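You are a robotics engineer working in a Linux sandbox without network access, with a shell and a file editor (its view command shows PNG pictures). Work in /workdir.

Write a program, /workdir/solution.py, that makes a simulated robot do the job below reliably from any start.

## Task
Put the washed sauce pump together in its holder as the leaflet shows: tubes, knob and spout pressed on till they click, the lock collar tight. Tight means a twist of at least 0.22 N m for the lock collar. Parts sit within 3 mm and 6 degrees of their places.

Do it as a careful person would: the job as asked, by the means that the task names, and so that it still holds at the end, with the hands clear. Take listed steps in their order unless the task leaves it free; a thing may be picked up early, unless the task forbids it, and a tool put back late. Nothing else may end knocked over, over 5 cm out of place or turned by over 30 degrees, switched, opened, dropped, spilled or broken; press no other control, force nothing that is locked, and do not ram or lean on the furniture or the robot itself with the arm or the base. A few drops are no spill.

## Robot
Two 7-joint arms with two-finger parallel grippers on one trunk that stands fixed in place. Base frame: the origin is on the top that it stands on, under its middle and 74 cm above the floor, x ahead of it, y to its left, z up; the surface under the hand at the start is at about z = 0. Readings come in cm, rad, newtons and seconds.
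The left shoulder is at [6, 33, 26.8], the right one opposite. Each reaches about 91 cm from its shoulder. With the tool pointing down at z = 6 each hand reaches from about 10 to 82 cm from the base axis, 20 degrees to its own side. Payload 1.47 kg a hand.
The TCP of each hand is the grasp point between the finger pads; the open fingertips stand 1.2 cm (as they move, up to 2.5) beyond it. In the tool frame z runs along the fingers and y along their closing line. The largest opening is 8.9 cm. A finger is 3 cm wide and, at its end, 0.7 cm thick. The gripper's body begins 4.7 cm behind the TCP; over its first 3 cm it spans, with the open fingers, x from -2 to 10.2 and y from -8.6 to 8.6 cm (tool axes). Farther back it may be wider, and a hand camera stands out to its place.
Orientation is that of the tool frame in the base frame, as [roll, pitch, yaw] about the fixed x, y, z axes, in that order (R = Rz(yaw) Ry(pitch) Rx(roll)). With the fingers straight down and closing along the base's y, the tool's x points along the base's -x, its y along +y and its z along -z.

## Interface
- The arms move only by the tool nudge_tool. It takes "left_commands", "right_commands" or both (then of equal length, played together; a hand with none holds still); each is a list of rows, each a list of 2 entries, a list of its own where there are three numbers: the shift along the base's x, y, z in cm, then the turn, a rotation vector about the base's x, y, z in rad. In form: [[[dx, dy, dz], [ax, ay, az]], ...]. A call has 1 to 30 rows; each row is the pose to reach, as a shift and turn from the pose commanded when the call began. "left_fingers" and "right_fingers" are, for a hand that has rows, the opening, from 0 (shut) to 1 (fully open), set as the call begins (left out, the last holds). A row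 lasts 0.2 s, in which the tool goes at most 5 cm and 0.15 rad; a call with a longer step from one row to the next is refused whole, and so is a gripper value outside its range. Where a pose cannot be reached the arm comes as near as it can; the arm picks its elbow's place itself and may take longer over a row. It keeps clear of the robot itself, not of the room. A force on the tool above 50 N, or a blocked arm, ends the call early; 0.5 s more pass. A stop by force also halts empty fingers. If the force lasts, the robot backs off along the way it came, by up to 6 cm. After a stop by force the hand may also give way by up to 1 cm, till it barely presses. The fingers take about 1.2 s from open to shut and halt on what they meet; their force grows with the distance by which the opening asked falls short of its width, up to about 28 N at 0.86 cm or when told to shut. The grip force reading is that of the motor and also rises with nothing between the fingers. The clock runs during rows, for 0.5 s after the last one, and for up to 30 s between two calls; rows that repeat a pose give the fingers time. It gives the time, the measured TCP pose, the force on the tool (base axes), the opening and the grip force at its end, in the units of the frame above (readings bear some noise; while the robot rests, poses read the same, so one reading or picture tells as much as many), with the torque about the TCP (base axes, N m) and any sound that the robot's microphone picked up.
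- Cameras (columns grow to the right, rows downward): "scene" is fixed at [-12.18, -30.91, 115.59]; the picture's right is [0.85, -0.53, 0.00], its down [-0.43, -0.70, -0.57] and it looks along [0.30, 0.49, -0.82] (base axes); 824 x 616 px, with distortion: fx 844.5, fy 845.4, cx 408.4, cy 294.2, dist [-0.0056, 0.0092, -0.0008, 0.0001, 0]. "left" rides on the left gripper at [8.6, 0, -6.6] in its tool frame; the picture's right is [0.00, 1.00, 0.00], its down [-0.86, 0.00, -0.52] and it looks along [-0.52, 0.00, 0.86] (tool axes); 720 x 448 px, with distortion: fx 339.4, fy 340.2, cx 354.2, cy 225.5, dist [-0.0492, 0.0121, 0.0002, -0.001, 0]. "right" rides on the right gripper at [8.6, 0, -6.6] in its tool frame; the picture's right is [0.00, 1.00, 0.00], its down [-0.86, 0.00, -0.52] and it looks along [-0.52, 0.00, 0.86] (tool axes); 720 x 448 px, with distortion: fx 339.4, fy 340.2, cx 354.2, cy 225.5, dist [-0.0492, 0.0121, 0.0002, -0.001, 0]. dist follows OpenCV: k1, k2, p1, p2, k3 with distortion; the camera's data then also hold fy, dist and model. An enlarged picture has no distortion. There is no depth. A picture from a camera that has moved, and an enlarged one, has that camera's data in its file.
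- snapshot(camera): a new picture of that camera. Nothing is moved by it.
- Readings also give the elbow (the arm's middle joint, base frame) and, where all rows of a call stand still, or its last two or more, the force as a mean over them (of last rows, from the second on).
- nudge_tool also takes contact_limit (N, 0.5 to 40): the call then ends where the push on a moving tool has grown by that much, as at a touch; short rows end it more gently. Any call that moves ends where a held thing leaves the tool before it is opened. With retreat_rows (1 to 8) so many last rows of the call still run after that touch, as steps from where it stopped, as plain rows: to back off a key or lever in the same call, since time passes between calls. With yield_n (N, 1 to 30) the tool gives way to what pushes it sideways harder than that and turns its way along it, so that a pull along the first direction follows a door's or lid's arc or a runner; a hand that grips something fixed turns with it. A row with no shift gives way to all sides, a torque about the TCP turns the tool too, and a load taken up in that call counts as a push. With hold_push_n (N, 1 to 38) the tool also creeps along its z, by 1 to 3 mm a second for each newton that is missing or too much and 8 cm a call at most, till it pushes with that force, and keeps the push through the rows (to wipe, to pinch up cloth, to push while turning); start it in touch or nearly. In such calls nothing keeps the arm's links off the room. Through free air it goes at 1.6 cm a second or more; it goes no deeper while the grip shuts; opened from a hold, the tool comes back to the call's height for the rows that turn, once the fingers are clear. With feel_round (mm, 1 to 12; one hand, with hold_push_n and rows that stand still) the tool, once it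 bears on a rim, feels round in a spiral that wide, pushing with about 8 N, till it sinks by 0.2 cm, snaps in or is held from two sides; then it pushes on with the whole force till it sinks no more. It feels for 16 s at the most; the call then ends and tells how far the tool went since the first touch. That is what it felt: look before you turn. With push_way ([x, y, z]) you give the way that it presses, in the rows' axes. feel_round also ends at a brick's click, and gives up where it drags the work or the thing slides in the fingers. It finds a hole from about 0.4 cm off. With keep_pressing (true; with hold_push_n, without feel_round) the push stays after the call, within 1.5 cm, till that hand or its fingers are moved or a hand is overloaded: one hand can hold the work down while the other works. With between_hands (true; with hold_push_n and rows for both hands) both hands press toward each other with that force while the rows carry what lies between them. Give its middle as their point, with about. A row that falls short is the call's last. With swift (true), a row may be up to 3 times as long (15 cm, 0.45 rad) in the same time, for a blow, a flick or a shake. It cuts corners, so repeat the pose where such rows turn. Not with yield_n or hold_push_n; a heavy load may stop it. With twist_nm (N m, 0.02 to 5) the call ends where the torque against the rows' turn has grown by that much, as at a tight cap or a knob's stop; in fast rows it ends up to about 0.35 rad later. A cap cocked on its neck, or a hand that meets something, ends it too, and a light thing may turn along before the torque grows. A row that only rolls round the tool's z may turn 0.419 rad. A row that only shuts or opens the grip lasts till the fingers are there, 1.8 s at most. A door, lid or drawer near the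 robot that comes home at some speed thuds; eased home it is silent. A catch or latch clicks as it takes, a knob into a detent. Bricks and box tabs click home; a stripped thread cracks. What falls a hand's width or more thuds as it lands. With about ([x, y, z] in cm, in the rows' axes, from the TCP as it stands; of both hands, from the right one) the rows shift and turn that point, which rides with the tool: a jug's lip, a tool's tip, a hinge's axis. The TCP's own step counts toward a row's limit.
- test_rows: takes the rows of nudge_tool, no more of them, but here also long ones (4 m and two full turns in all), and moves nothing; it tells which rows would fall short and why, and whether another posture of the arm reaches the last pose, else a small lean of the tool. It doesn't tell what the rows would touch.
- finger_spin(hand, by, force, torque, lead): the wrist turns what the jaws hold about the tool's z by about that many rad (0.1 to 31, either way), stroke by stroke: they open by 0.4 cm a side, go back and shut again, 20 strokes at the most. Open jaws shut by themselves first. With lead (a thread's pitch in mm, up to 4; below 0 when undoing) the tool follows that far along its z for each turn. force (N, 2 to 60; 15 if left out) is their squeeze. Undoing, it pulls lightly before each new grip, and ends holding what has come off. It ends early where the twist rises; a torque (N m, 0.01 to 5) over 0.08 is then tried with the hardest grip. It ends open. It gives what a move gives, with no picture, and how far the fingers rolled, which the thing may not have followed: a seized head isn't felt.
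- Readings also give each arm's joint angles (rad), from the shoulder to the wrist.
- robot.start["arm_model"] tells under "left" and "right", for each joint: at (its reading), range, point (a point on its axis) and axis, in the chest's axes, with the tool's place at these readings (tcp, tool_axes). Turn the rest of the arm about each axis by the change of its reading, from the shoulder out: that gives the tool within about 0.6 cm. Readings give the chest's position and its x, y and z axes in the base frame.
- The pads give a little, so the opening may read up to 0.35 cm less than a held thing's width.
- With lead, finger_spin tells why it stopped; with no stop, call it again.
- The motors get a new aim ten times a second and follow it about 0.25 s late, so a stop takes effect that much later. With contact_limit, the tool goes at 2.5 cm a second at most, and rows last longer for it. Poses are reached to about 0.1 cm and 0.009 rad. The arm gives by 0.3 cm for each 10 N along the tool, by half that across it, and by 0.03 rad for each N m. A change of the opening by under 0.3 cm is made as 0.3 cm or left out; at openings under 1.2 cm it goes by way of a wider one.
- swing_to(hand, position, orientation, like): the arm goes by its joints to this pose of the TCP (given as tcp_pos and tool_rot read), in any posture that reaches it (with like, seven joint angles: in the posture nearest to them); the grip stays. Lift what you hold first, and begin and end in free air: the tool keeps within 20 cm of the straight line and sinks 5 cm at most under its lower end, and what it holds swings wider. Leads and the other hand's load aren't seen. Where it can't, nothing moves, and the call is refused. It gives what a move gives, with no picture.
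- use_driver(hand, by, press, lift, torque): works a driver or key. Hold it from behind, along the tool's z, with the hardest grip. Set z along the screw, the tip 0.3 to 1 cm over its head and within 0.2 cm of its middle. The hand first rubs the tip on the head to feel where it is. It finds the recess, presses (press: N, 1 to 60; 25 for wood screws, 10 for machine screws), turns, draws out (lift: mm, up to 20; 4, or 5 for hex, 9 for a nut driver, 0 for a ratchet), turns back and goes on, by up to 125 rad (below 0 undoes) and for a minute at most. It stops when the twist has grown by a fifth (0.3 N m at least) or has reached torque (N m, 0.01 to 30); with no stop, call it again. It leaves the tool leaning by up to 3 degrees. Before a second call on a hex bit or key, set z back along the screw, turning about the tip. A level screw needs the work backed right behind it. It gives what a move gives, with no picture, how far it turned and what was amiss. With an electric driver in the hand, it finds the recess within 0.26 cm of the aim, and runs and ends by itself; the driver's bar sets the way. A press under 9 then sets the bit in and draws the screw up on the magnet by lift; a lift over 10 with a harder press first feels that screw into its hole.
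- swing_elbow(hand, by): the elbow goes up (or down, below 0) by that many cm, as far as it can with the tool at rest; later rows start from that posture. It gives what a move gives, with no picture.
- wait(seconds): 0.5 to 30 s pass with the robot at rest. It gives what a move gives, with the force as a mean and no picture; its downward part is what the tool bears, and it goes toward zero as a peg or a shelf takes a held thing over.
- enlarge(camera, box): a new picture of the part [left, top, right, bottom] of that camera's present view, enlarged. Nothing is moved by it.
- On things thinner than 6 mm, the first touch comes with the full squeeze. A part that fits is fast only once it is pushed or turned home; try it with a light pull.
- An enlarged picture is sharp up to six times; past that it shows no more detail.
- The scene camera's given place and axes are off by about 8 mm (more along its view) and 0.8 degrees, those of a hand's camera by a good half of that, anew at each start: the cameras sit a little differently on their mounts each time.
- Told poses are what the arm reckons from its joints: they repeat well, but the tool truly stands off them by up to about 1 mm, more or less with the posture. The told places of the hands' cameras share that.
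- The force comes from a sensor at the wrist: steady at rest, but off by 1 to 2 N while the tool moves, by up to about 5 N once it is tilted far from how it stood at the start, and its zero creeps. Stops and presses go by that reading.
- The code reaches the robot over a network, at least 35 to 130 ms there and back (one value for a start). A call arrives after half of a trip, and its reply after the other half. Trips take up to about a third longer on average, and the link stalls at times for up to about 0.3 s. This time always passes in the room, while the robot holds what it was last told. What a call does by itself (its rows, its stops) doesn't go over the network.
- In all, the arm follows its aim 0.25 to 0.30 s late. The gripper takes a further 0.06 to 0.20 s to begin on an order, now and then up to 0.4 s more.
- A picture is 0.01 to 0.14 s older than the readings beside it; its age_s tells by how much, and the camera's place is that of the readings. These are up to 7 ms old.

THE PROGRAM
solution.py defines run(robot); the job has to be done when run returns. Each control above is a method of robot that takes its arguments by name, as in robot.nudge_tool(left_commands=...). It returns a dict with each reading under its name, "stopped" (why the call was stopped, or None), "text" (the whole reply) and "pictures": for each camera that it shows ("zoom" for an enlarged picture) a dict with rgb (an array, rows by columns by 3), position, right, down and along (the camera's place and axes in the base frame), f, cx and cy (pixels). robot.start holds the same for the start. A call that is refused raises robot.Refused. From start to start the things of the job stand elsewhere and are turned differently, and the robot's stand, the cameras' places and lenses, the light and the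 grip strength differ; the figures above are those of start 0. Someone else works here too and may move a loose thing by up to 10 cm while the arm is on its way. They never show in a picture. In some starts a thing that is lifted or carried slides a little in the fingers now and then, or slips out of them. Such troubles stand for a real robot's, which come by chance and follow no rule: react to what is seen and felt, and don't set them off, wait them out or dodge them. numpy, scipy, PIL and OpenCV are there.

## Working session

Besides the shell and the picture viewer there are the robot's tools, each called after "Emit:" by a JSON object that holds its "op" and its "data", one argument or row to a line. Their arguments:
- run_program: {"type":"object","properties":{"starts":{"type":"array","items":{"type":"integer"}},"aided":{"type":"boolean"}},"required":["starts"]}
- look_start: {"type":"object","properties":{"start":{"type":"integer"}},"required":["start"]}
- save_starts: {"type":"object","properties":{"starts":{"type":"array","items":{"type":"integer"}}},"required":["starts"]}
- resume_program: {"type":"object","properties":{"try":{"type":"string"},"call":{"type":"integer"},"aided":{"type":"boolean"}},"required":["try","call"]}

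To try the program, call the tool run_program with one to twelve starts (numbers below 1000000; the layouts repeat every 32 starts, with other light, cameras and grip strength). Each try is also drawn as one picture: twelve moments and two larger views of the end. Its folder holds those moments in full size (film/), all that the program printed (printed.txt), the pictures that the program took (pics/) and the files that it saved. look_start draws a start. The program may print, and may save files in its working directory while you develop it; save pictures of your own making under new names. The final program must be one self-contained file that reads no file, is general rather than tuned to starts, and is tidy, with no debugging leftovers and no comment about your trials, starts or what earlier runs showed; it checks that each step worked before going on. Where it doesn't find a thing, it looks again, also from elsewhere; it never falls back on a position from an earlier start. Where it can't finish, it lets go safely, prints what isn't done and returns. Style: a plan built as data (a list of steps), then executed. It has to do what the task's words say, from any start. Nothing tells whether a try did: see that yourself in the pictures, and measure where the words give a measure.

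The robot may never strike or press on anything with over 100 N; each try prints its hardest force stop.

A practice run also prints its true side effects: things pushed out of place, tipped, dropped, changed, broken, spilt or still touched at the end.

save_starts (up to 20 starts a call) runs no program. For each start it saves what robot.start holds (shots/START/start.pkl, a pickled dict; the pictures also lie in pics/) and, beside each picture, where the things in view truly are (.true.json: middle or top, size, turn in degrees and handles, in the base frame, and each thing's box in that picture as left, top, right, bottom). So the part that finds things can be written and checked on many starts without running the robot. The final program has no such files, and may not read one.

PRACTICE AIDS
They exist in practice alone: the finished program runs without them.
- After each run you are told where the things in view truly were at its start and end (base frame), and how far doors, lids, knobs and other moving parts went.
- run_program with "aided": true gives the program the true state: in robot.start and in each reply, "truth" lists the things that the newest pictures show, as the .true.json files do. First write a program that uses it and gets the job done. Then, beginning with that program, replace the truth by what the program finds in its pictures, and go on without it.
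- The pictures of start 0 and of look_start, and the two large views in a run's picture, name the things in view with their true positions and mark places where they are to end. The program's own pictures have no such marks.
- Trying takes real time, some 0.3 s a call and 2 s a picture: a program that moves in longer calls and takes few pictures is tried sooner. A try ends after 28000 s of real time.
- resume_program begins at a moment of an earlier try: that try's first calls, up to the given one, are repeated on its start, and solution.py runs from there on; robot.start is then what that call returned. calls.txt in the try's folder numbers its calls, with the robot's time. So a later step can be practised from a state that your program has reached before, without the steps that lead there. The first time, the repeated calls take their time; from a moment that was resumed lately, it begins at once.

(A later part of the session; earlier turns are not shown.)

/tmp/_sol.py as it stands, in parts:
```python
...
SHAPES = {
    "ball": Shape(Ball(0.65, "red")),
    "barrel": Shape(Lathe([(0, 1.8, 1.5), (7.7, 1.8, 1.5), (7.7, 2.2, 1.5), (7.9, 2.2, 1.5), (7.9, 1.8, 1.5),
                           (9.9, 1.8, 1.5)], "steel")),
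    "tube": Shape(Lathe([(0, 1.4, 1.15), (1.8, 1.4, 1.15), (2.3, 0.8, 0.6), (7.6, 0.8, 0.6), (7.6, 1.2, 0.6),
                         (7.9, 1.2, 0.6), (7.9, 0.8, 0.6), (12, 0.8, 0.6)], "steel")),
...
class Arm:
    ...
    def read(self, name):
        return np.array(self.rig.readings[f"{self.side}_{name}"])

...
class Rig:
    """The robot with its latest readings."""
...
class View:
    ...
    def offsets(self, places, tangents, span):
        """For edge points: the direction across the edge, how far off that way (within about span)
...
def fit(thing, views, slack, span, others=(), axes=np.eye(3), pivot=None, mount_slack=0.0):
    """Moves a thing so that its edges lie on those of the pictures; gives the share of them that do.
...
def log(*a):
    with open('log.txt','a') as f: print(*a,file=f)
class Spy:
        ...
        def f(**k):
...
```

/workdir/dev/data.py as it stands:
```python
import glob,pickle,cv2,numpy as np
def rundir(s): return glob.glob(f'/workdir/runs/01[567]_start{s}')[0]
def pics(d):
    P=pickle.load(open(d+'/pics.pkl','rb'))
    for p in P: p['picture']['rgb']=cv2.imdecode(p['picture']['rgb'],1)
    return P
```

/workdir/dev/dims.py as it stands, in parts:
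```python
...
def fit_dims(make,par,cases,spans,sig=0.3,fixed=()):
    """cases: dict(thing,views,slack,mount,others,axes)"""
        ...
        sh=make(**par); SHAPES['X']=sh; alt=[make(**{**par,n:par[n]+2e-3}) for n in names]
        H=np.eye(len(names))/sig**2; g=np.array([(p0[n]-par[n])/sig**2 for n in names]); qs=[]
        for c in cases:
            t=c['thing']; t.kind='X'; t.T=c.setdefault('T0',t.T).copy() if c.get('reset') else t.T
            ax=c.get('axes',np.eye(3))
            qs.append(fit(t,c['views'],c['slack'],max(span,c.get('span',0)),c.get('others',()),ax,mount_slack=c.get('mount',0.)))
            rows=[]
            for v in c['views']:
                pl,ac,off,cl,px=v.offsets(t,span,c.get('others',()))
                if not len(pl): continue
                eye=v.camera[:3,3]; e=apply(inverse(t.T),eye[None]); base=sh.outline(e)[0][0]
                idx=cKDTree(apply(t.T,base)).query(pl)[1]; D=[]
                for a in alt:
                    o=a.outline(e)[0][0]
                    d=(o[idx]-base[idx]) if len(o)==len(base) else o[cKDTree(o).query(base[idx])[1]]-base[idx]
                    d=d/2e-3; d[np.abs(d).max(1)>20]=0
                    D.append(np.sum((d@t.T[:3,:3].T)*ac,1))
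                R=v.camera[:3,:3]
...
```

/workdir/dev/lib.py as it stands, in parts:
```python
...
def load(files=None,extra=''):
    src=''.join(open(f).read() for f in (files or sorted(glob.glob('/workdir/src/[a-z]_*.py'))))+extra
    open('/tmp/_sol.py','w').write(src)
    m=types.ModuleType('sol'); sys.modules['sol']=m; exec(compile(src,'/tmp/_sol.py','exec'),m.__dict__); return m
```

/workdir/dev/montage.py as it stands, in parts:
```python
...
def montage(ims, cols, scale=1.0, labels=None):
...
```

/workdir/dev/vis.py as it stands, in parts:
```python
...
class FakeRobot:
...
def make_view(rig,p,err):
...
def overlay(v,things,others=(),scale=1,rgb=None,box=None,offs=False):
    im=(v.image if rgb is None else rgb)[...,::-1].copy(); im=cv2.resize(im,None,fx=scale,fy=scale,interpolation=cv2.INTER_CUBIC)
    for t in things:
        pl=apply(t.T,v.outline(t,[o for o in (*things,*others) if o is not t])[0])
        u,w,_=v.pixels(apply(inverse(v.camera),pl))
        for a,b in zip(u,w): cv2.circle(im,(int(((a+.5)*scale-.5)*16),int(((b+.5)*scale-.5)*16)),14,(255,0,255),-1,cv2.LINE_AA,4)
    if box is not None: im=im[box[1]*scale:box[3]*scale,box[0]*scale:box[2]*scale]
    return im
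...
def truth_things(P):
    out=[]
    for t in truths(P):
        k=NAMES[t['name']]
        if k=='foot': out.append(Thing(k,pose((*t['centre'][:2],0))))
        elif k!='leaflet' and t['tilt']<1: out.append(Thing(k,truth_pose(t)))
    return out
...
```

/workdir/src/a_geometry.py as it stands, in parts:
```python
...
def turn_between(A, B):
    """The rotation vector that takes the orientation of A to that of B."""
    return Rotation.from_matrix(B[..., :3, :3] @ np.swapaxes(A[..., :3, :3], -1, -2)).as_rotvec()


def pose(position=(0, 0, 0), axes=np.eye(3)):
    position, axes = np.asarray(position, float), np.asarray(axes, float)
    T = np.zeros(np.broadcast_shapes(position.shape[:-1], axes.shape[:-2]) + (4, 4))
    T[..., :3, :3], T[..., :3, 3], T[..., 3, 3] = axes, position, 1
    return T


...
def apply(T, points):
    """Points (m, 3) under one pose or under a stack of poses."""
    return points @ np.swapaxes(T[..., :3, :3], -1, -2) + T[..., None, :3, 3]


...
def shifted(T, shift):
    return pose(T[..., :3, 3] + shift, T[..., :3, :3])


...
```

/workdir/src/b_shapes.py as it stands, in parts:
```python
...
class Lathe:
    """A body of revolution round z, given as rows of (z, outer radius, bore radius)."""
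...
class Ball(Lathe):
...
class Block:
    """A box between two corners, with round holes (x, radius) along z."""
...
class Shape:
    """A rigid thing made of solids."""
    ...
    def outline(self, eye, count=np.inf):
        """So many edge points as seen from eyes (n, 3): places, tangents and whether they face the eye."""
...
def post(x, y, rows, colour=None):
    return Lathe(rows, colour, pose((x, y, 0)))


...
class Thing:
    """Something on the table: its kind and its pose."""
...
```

```bash
cd /workdir; cat > /tmp/t1.py <<'E'
exec(open('/workdir/dev/dims.py').read())
SHAPES['plates']=Shape(SHAPES['station'].solids[0],SHAPES['station'].solids[2])
R=[]
for s in (132,138,150,156,141,145,152):
    d=rundir(s); P=pics(d); rig=Rig(FakeRobot(d)); err=np.eye(4); V=[make_view(rig,p,err) for p in P[1:]]
    for v in V: v.edges=v.colours=None
    th=truth_things(P); f=[t for t in th if t.kind=='foot'][0]
    b=Thing('plates',shifted(f.T,np.array([1.,-1,0]))); q0=fit(b,V,[2,2,0,0,0,.05],2.5,mount_slack=[.4,.4,.8]+[.01]*3); e0=err.copy()
    b.kind='bench'; q=fit(b,V,[1,1,0,0,0,.05],.5,mount_slack=[.4,.4,.8]+[.01]*3)
    print(s,round(q0,2),round(q,2),b.T[:3,3],e0[:3,3],err[:3,3],np.degrees(turn_between(np.eye(4),err)))
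    R.append((V,th,b))
def cases(k):
    return [dict(thing=Thing(k,t.T.copy()),views=V,slack=[.3,.3,0,0,0,.05],others=[o for o in th if o is not t and o.kind!='foot']+[b],span=.2) for V,th,b in R for t in th if t.kind==k and abs(t.T[2,3]%0.8)<1e-3]
M={'ball':(lambda r,z:Shape(post(0,0,[(0,.01,0),(.01,.01,0)]),(lambda b:(setattr(b,'frame',pose((0,0,z))),b)[1])(Ball(r,'red'))),dict(r=.65,z=0)),
'tube':(lambda r0,h0,h1,r,b,f,z0,z1,top:Shape(Lathe([(0,r0,1.15),(h0,r0,1.15),(h1,r,b),(z0,r,b),(z0,f,b),(z1,f,b),(z1,r,b),(top,r,b)])),dict(r0=1.4,h0=1.8,h1=2.3,r=.8,b=.6,f=1.2,z0=7.6,z1=7.9,top=12)),
'spring':(lambda r,b,z0,z1:Shape(Lathe([(z0,r,b),(z1,r,b)])),dict(r=1.2,b=1.0,z0=0,z1=4.5)),
'plunger':(lambda z0,r,h,rr,c,top:Shape(Lathe([(z0,r,0),(h,r,0)]),Lathe([(h,rr,0),(c,rr,0),(top,.36,0)])),dict(z0=0.1,r=1.45,h=1.2,rr=.5,c=9.85,top=10)),
'cover':(lambda a,b,z0,h:Shape(Block((-a,-b,z0),(a,b,h),holes=((-2,1.88),(3,.88)))),dict(a=6,b=2.8,z0=0,h=.8)),
'collar':(lambda r,z0,z1:Shape(Lathe([(z0,r,1.85),(1.3,r,1.85),(1.3,r,.6),(z1,r,.6)])),dict(r=2.3,z0=0,z1=1.7)),
'ring':(lambda r,b,z0,z1:Shape(Lathe([(z0,r,b),(z1,r,b)])),dict(r=1.3,b=.56,z0=0,z1=1.2)),
'knob':(lambda s,z0,r,z1:Shape(Lathe([(0,s,.5),(z0,s,.5),(z0,r,0),(z1,r,0),(2.72,1.3,0),(2.9,0,0)])),dict(s=1.1,z0=1.55,r=1.9,z1=2.45))}
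for k,(make,par) in M.items():
    print('==',k); fit_dims(make,par,cases(k),[.2,.15,.1,.07,.05],sig=0.3)
E
python - <<'E'
s=open('/workdir/dev/dims.py').read()
s=s.replace("""pl,ac,off,cl,px=v.offsets(t,span,c.get('others',()))
                if not len(pl): continue""","""pl,tg=v.outline(t,c.get('others',()))
                if not len(pl): continue
                pl=apply(t.T,pl); ac,off,cl,px=v.offsets(pl,tg@t.T[:3,:3].T,span)""")
open('/workdir/dev/dims.py','w').write(s)
E
python /tmp/t1.py
```

```text
132 0.86 0.72 [30.   36.36  0.  ] [ 0.56  0.02 -1.47] [ 0.55  0.05 -1.45] [0.46 0.29 0.08]
138 0.48 0.4 [31.03  1.51  0.  ] [-0.24 -0.4   0.35] [-0.25 -0.46  0.37] [-0.17 -0.12 -0.05]
150 0.88 0.78 [24.97  6.35  0.  ] [0.1  0.44 0.16] [0.09 0.43 0.17] [-0.19 -0.42 -0.04]
156 0.84 0.73 [30.02  1.5   0.  ] [ 0.31  0.36 -0.17] [ 0.3   0.37 -0.15] [-0.1  -0.28  0.03]
141 0.85 0.74 [29.97  1.36  0.  ] [ 0.01 -0.19 -0.44] [-0.01 -0.14 -0.44] [ 0.12  0.04 -0.45]
145 0.8 0.7 [29.9   1.55  0.  ] [0.34 0.44 0.2 ] [0.34 0.4  0.21] [-0.45 -0.1   0.05]
152 0.87 0.7 [30.13  1.38  0.  ] [ 0.28  0.42 -0.26] [ 0.26  0.42 -0.25] [-0.25  0.33  0.12]
== ball
q [0.96 0.21 0.17 0.97 0.93 0.96 0.83 0.95 0.96 0.95 0.95 0.95 0.96]
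r=0.620, z=0.127
== tube
q [0.8  0.23 0.8  0.78 0.8  0.76 0.77]
r0=1.388, h0=2.247, h1=2.228(±0.26), r=0.778, b=0.547, f=1.200, z0=7.919(±0.02), z1=7.976(±0.02), top=12.008
== spring
q [0.77 0.3  0.75 0.71 0.77]
r=1.218, b=0.993, z0=0.092(±0.03), z1=4.487(±0.02)
== plunger
q [0.86 0.34 0.86 0.84 0.87 0.82 0.84]
z0=0.268(±0.02), r=1.428, h=1.313, rr=0.484, c=9.935(±0.02), top=10.099
== cover
q [0.92 0.91 0.89 0.92 0.92]
a=5.987, b=2.787, z0=0.118, h=0.872
== collar
q [0.84 0.14 0.73 0.78 0.8  0.82 0.84]
r=2.309, z0=0.033(±0.02), z1=1.764
== ring
q [0.91 0.92 0.3  0.21 0.9  0.89 0.9  0.91 0.89 0.9  0.88 0.92 0.77 0.9 ]
r=1.294, b=0.553, z0=0.172, z1=1.259
== knob
q [0.92 0.25 0.93 0.87 0.89 0.91 0.89]
s=1.010, z0=1.706(±0.02), r=1.881, z1=2.591
```

```bash
cd /workdir; cat > /tmp/t1.py <<'E'
exec(open('/workdir/dev/dims.py').read())
SHAPES['plates']=Shape(SHAPES['station'].solids[0],SHAPES['station'].solids[2])
s=138
d=rundir(s); P=pics(d); rig=Rig(FakeRobot(d)); err=np.eye(4); V=[make_view(rig,p,err) for p in P[1:]]
th=truth_things(P); f=[t for t in th if t.kind=='foot'][0]; print(f.T[:3,3])
b=Thing('plates',f.T.copy())
for k in range(3): print(fit(b,V,[2,2,0,0,0,.05],2.5,mount_slack=[.4,.4,.8]+[.01]*3),b.T[:3,3],err[:3,3])
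cv2.imwrite('/tmp/m.png',montage([overlay(v,[b],scale=1) for v in V[:12]],3,0.8))
print(open(d+'/log.txt').read()[:1500])
E
python /tmp/t1.py
```

```text
[30.   1.5  0. ]
0.7315043881827208 [29.87  1.54  0.  ] [-0.24  0.52  0.93]
0.7324332927977524 [29.87  1.54  0.  ] [-0.24  0.53  0.93]
0.7322668770040741 [29.87  1.54  0.  ] [-0.24  0.53  0.93]
2 t1.6 nudge r 3  p [34.94, -17.6, 29.95] r [-3.142, -0.001, 3.142] F [0.1, 0.1, 0.0] M [-0.01, 0.01, 0.01] w 8.89 0.1 q [ 1.06 -0.58 -0.44  2.31 -0.24  1.38 -2.41]  
3 t5.1 swing r 0  p [11.96, -66.01, 29.99] r [-3.138, 0.0, 0.0] F [0.1, 0.0, 0.0] M [0.01, 0.02, 0.0] w 8.89 0.1 q [-1.33 -0.49 -0.05  2.29 -0.02  1.34 -1.37]  
5 t6.8 nudge r 5  p [11.99, -66.01, 37.98] r [-3.138, 0.002, 0.004] F [0.0, 0.1, -0.1] M [-0.01, 0.0, 0.0] w 8.89 0.2 q [-1.3  -0.46 -0.06  2.04 -0.03  1.56 -1.36]  
park True
6 snapshot {'camera': 'scene'}
7 snapshot {'camera': 'left'}
9 t9.4 nudge l 9  p [45.97, 29.61, 31.03] r [3.139, -0.002, -2.787] F [0.0, 0.1, -0.3] M [-0.02, 0.01, 0.01] w 8.89 0.1 q [ 0.59 -0.29 -0.43  2.07 -0.13  1.34 -2.59]  
survey 16 28 180 True
10 snapshot {'camera': 'left'}
12 t12.0 nudge l 9  p [30.65, 17.76, 30.96] r [3.14, 0.002, -3.14] F [0.0, 0.0, -0.1] M [0.0, -0.01, 0.01] w 8.89 0.1 q [ 0.75 -0.66 -0.14  2.38 -0.09  1.42 -2.49]  
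survey -5.4 20 180 True
13 snapshot {'camera': 'left'}
15 t13.4 nudge l 3  p [30.62, 17.76, 29.98] r [3.14, 0.002, -3.138] F [-0.2, -0.3, 0.0] M [0.05, -0.02, 0.01] w 8.89 0.0 q [ 0.75 -0.67 -0.14  2.41 -0.09  1.4  -2.48]  
16 t19.3 swing l 0  p [32.99, 19.55, 30.02] r [3.141, 0.0, 1.573] F [-0.2, -0.4, -0.3] M [0.06, -0.04, 0.01] w 8.89 0.0 q [ 0.41 -0.61  0.04  2.38  0.02  1.38  2.01]  
18 t20.5 nudge l 3  p [33.01, 19.54, 30.99] r [3.141, 0.0, 1.571] F [0.0, 0.0, -0.2] M [0.0, -0.01, 0.0] w 8.89 0.1 q [ 0.41 -0.61  0.04  2.35  0.02  1.4   
```

View /tmp/m.png

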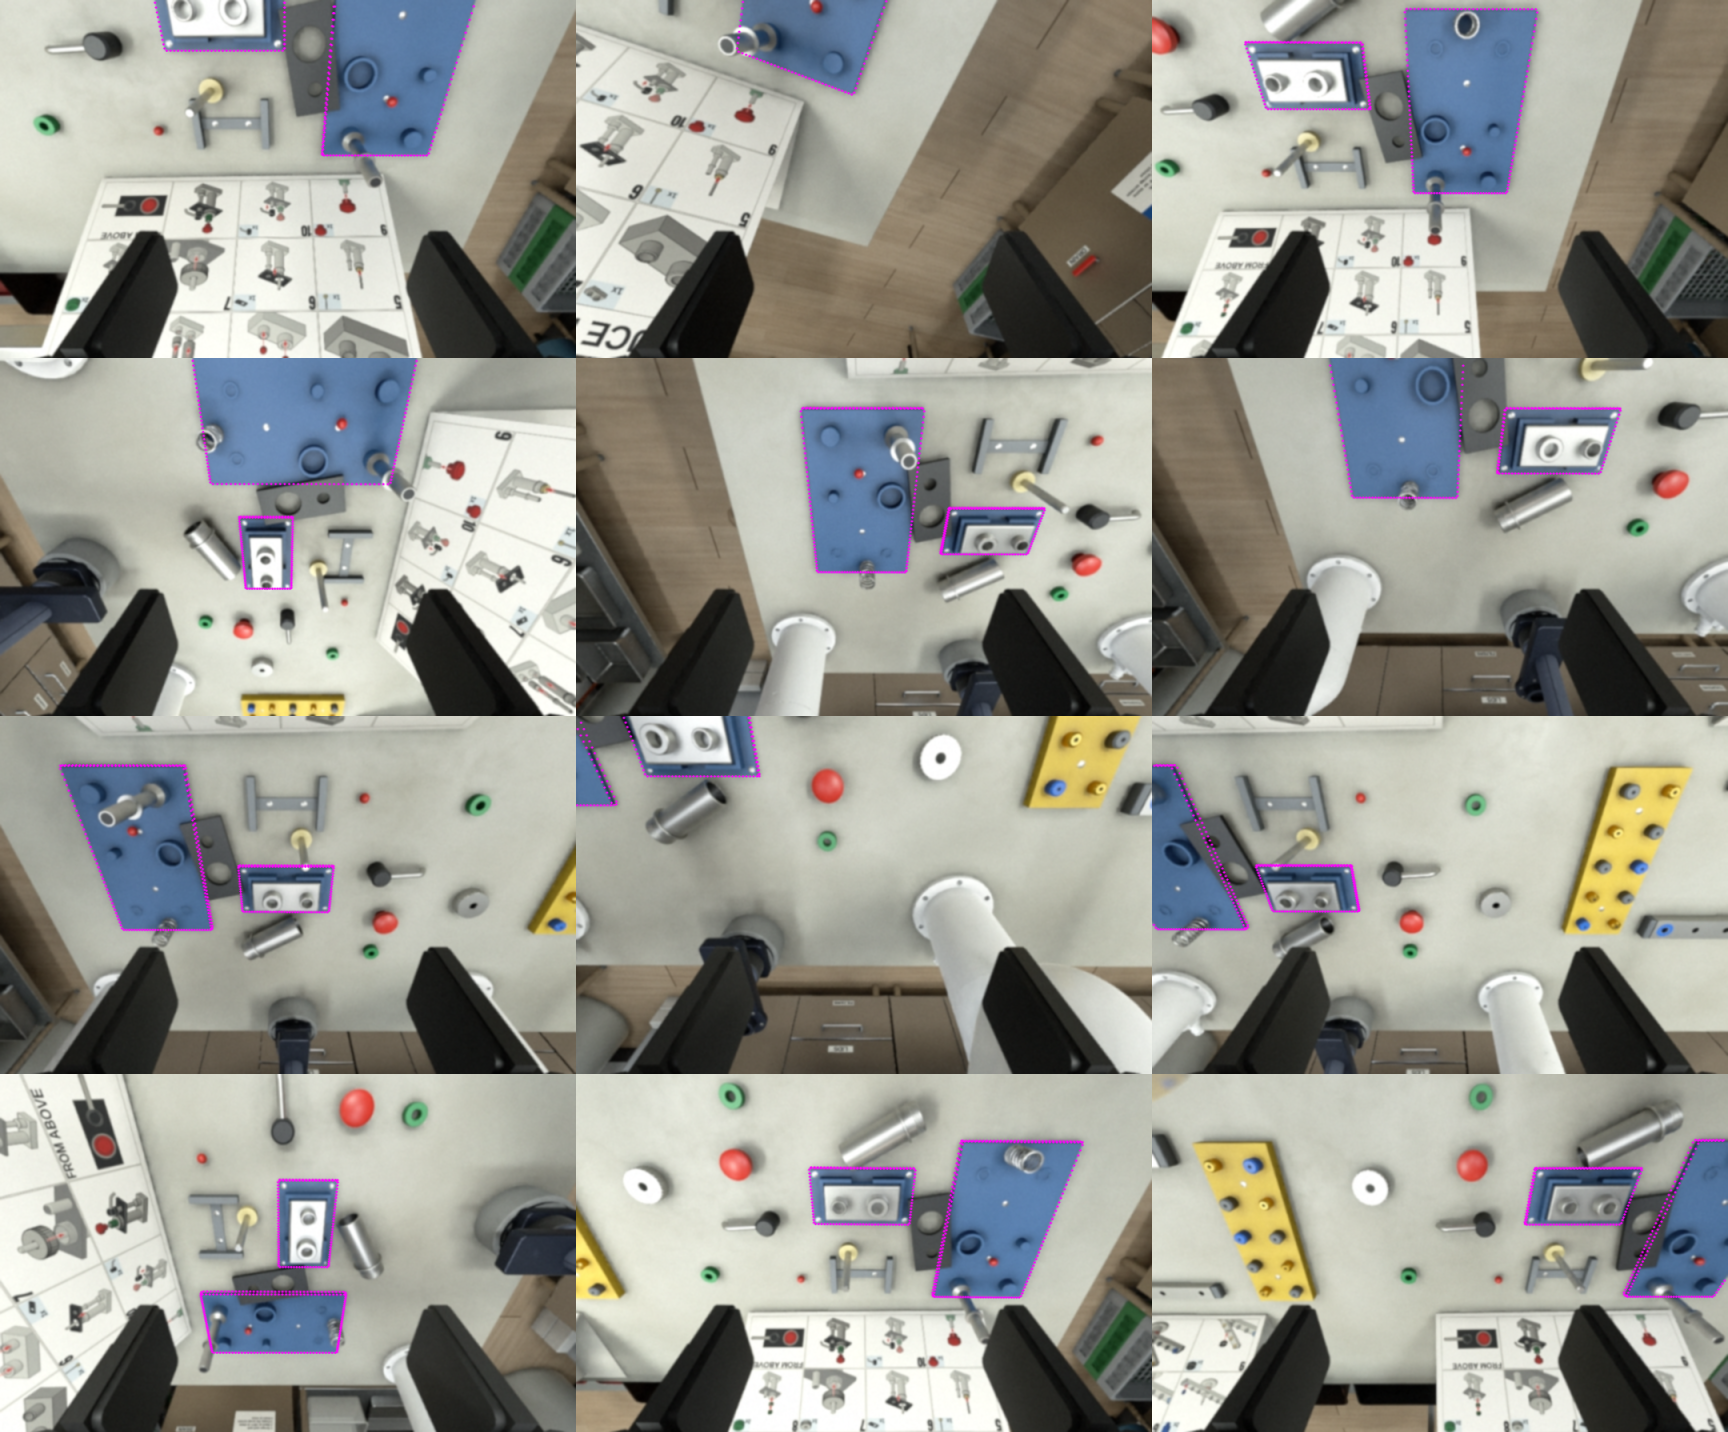

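```bash
cd /workdir; cat > /tmp/t1.py <<'E'
import sys; sys.path.insert(0,'/workdir/dev')
import pickle,numpy as np,collections
from data import rundir
np.set_printoptions(precision=1,suppress=True)
D=collections.defaultdict(list)
for s in range(128,160):
    d=rundir(s); P=pickle.load(open(d+'/pics.pkl','rb')); st=pickle.load(open(d+'/start.pkl','rb'))
    T=[t for p in P for t in p['truth'] or []]+st['truth']
    F=np.array([t for t in T if t['name']=='valve foot'][0]['centre'])*[1,1,0]; seen=set()
    for t in T:
        k=(t['name'],tuple(t['centre']))
        if k not in seen: seen.add(k); D[t['name']].append([*(t['centre']-F),*t['size'],t['yaw']])
    D['left start'].append([*st['left_tcp_pos'],0,0,0,0]);D['right start'].append([*st['right_tcp_pos'],0,0,0,0])
for n,v in D.items(): v=np.array(v); print(n,len(v),v.min(0)[[0,1,2,6]],v.max(0)[[0,1,2,6]],v[0,3:6])
E
python /tmp/t1.py
```

```text
valve ball 64 [ -26.6  -20.9    0.7 -173. ] [ 27.5  34.3   1.7 179. ] [1.3 1.3 1.3]
return spring 32 [ -19.3  -12.7    1.2 -177. ] [ 21.8  34.4   3.1 159. ] [2.5 2.5 4.5]
plunger 32 [ -17.1  -20.8    1.  -173. ] [ 23.7  27.3   5.8 176. ] [ 2.9  2.9 10. ]
pump cover 32 [ -16.8  -27.9    0.4 -178. ] [ 23.5  32.    1.6 177. ] [12.   5.6  0.8]
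portion ring 64 [ -22.8  -34.3    0.6 -179. ] [ 18.   12.    0.6 180. ] [2.6 2.6 1.2]
pump barrel 32 [ -15.9    1.3    2.  -173. ] [ 19.4  34.1   2.9 160. ] [4.4 4.4 9.9]
outlet tube 32 [ 14.5  16.    6.8 -90. ] [ 14.5  16.    6.8 -90. ] [ 2.8  2.8 12. ]
lock collar 32 [ -25.   -34.     0.9 -164. ] [ 17.4  13.5   0.9 155. ] [4.7 4.7 1.7]
red knob 32 [ -20.   -34.6    1.5 -177. ] [ 16.2  12.1   1.5 160. ] [3.8 3.8 2.9]
swivel spout 32 [ -20.1  -32.1    1.6 -180. ] [ 20.9   8.8   1.6 174. ] [8.4 2.8 3.1]
valve foot 32 [  0.    0.    2.3 -90. ] [  0.    0.    2.3 -90. ] [10.   5.   3.7]
sauce pump leaflet 32 [ 28.8 -13.3  13.3 -95. ] [ 31.8   1.9  13.3 -86. ] [42.  19.3 26.5]
blue drive jet 34 [ -5.  -48.    1.8 -90. ] [  5.  -43.    1.8 -90. ] [1.8 1.8 2.4]
brass rinse nozzle 105 [ -5.  -48.    1.8 -90. ] [ 15.  -43.    1.8 -90. ] [1.5 1.5 2.3]
grey wash jet 88 [  0.  -48.    1.8 -90. ] [ 15.  -43.    1.8 -90. ] [1.8 1.8 2.4]
left start 32 [ 6.9 -2.2 24.9  0. ] [54.  73.1 35.7  0. ] [0. 0. 0.]
right start 32 [ 34.1 -46.3  24.7   0. ] [50.7  7.7 34.9  0. ] [0. 0. 0.]
wide wash arm 20 [ -6.5 -72.    1.2 -90. ] [ -6.5 -72.    1.2 -90. ] [36.   3.8  2.4]
```

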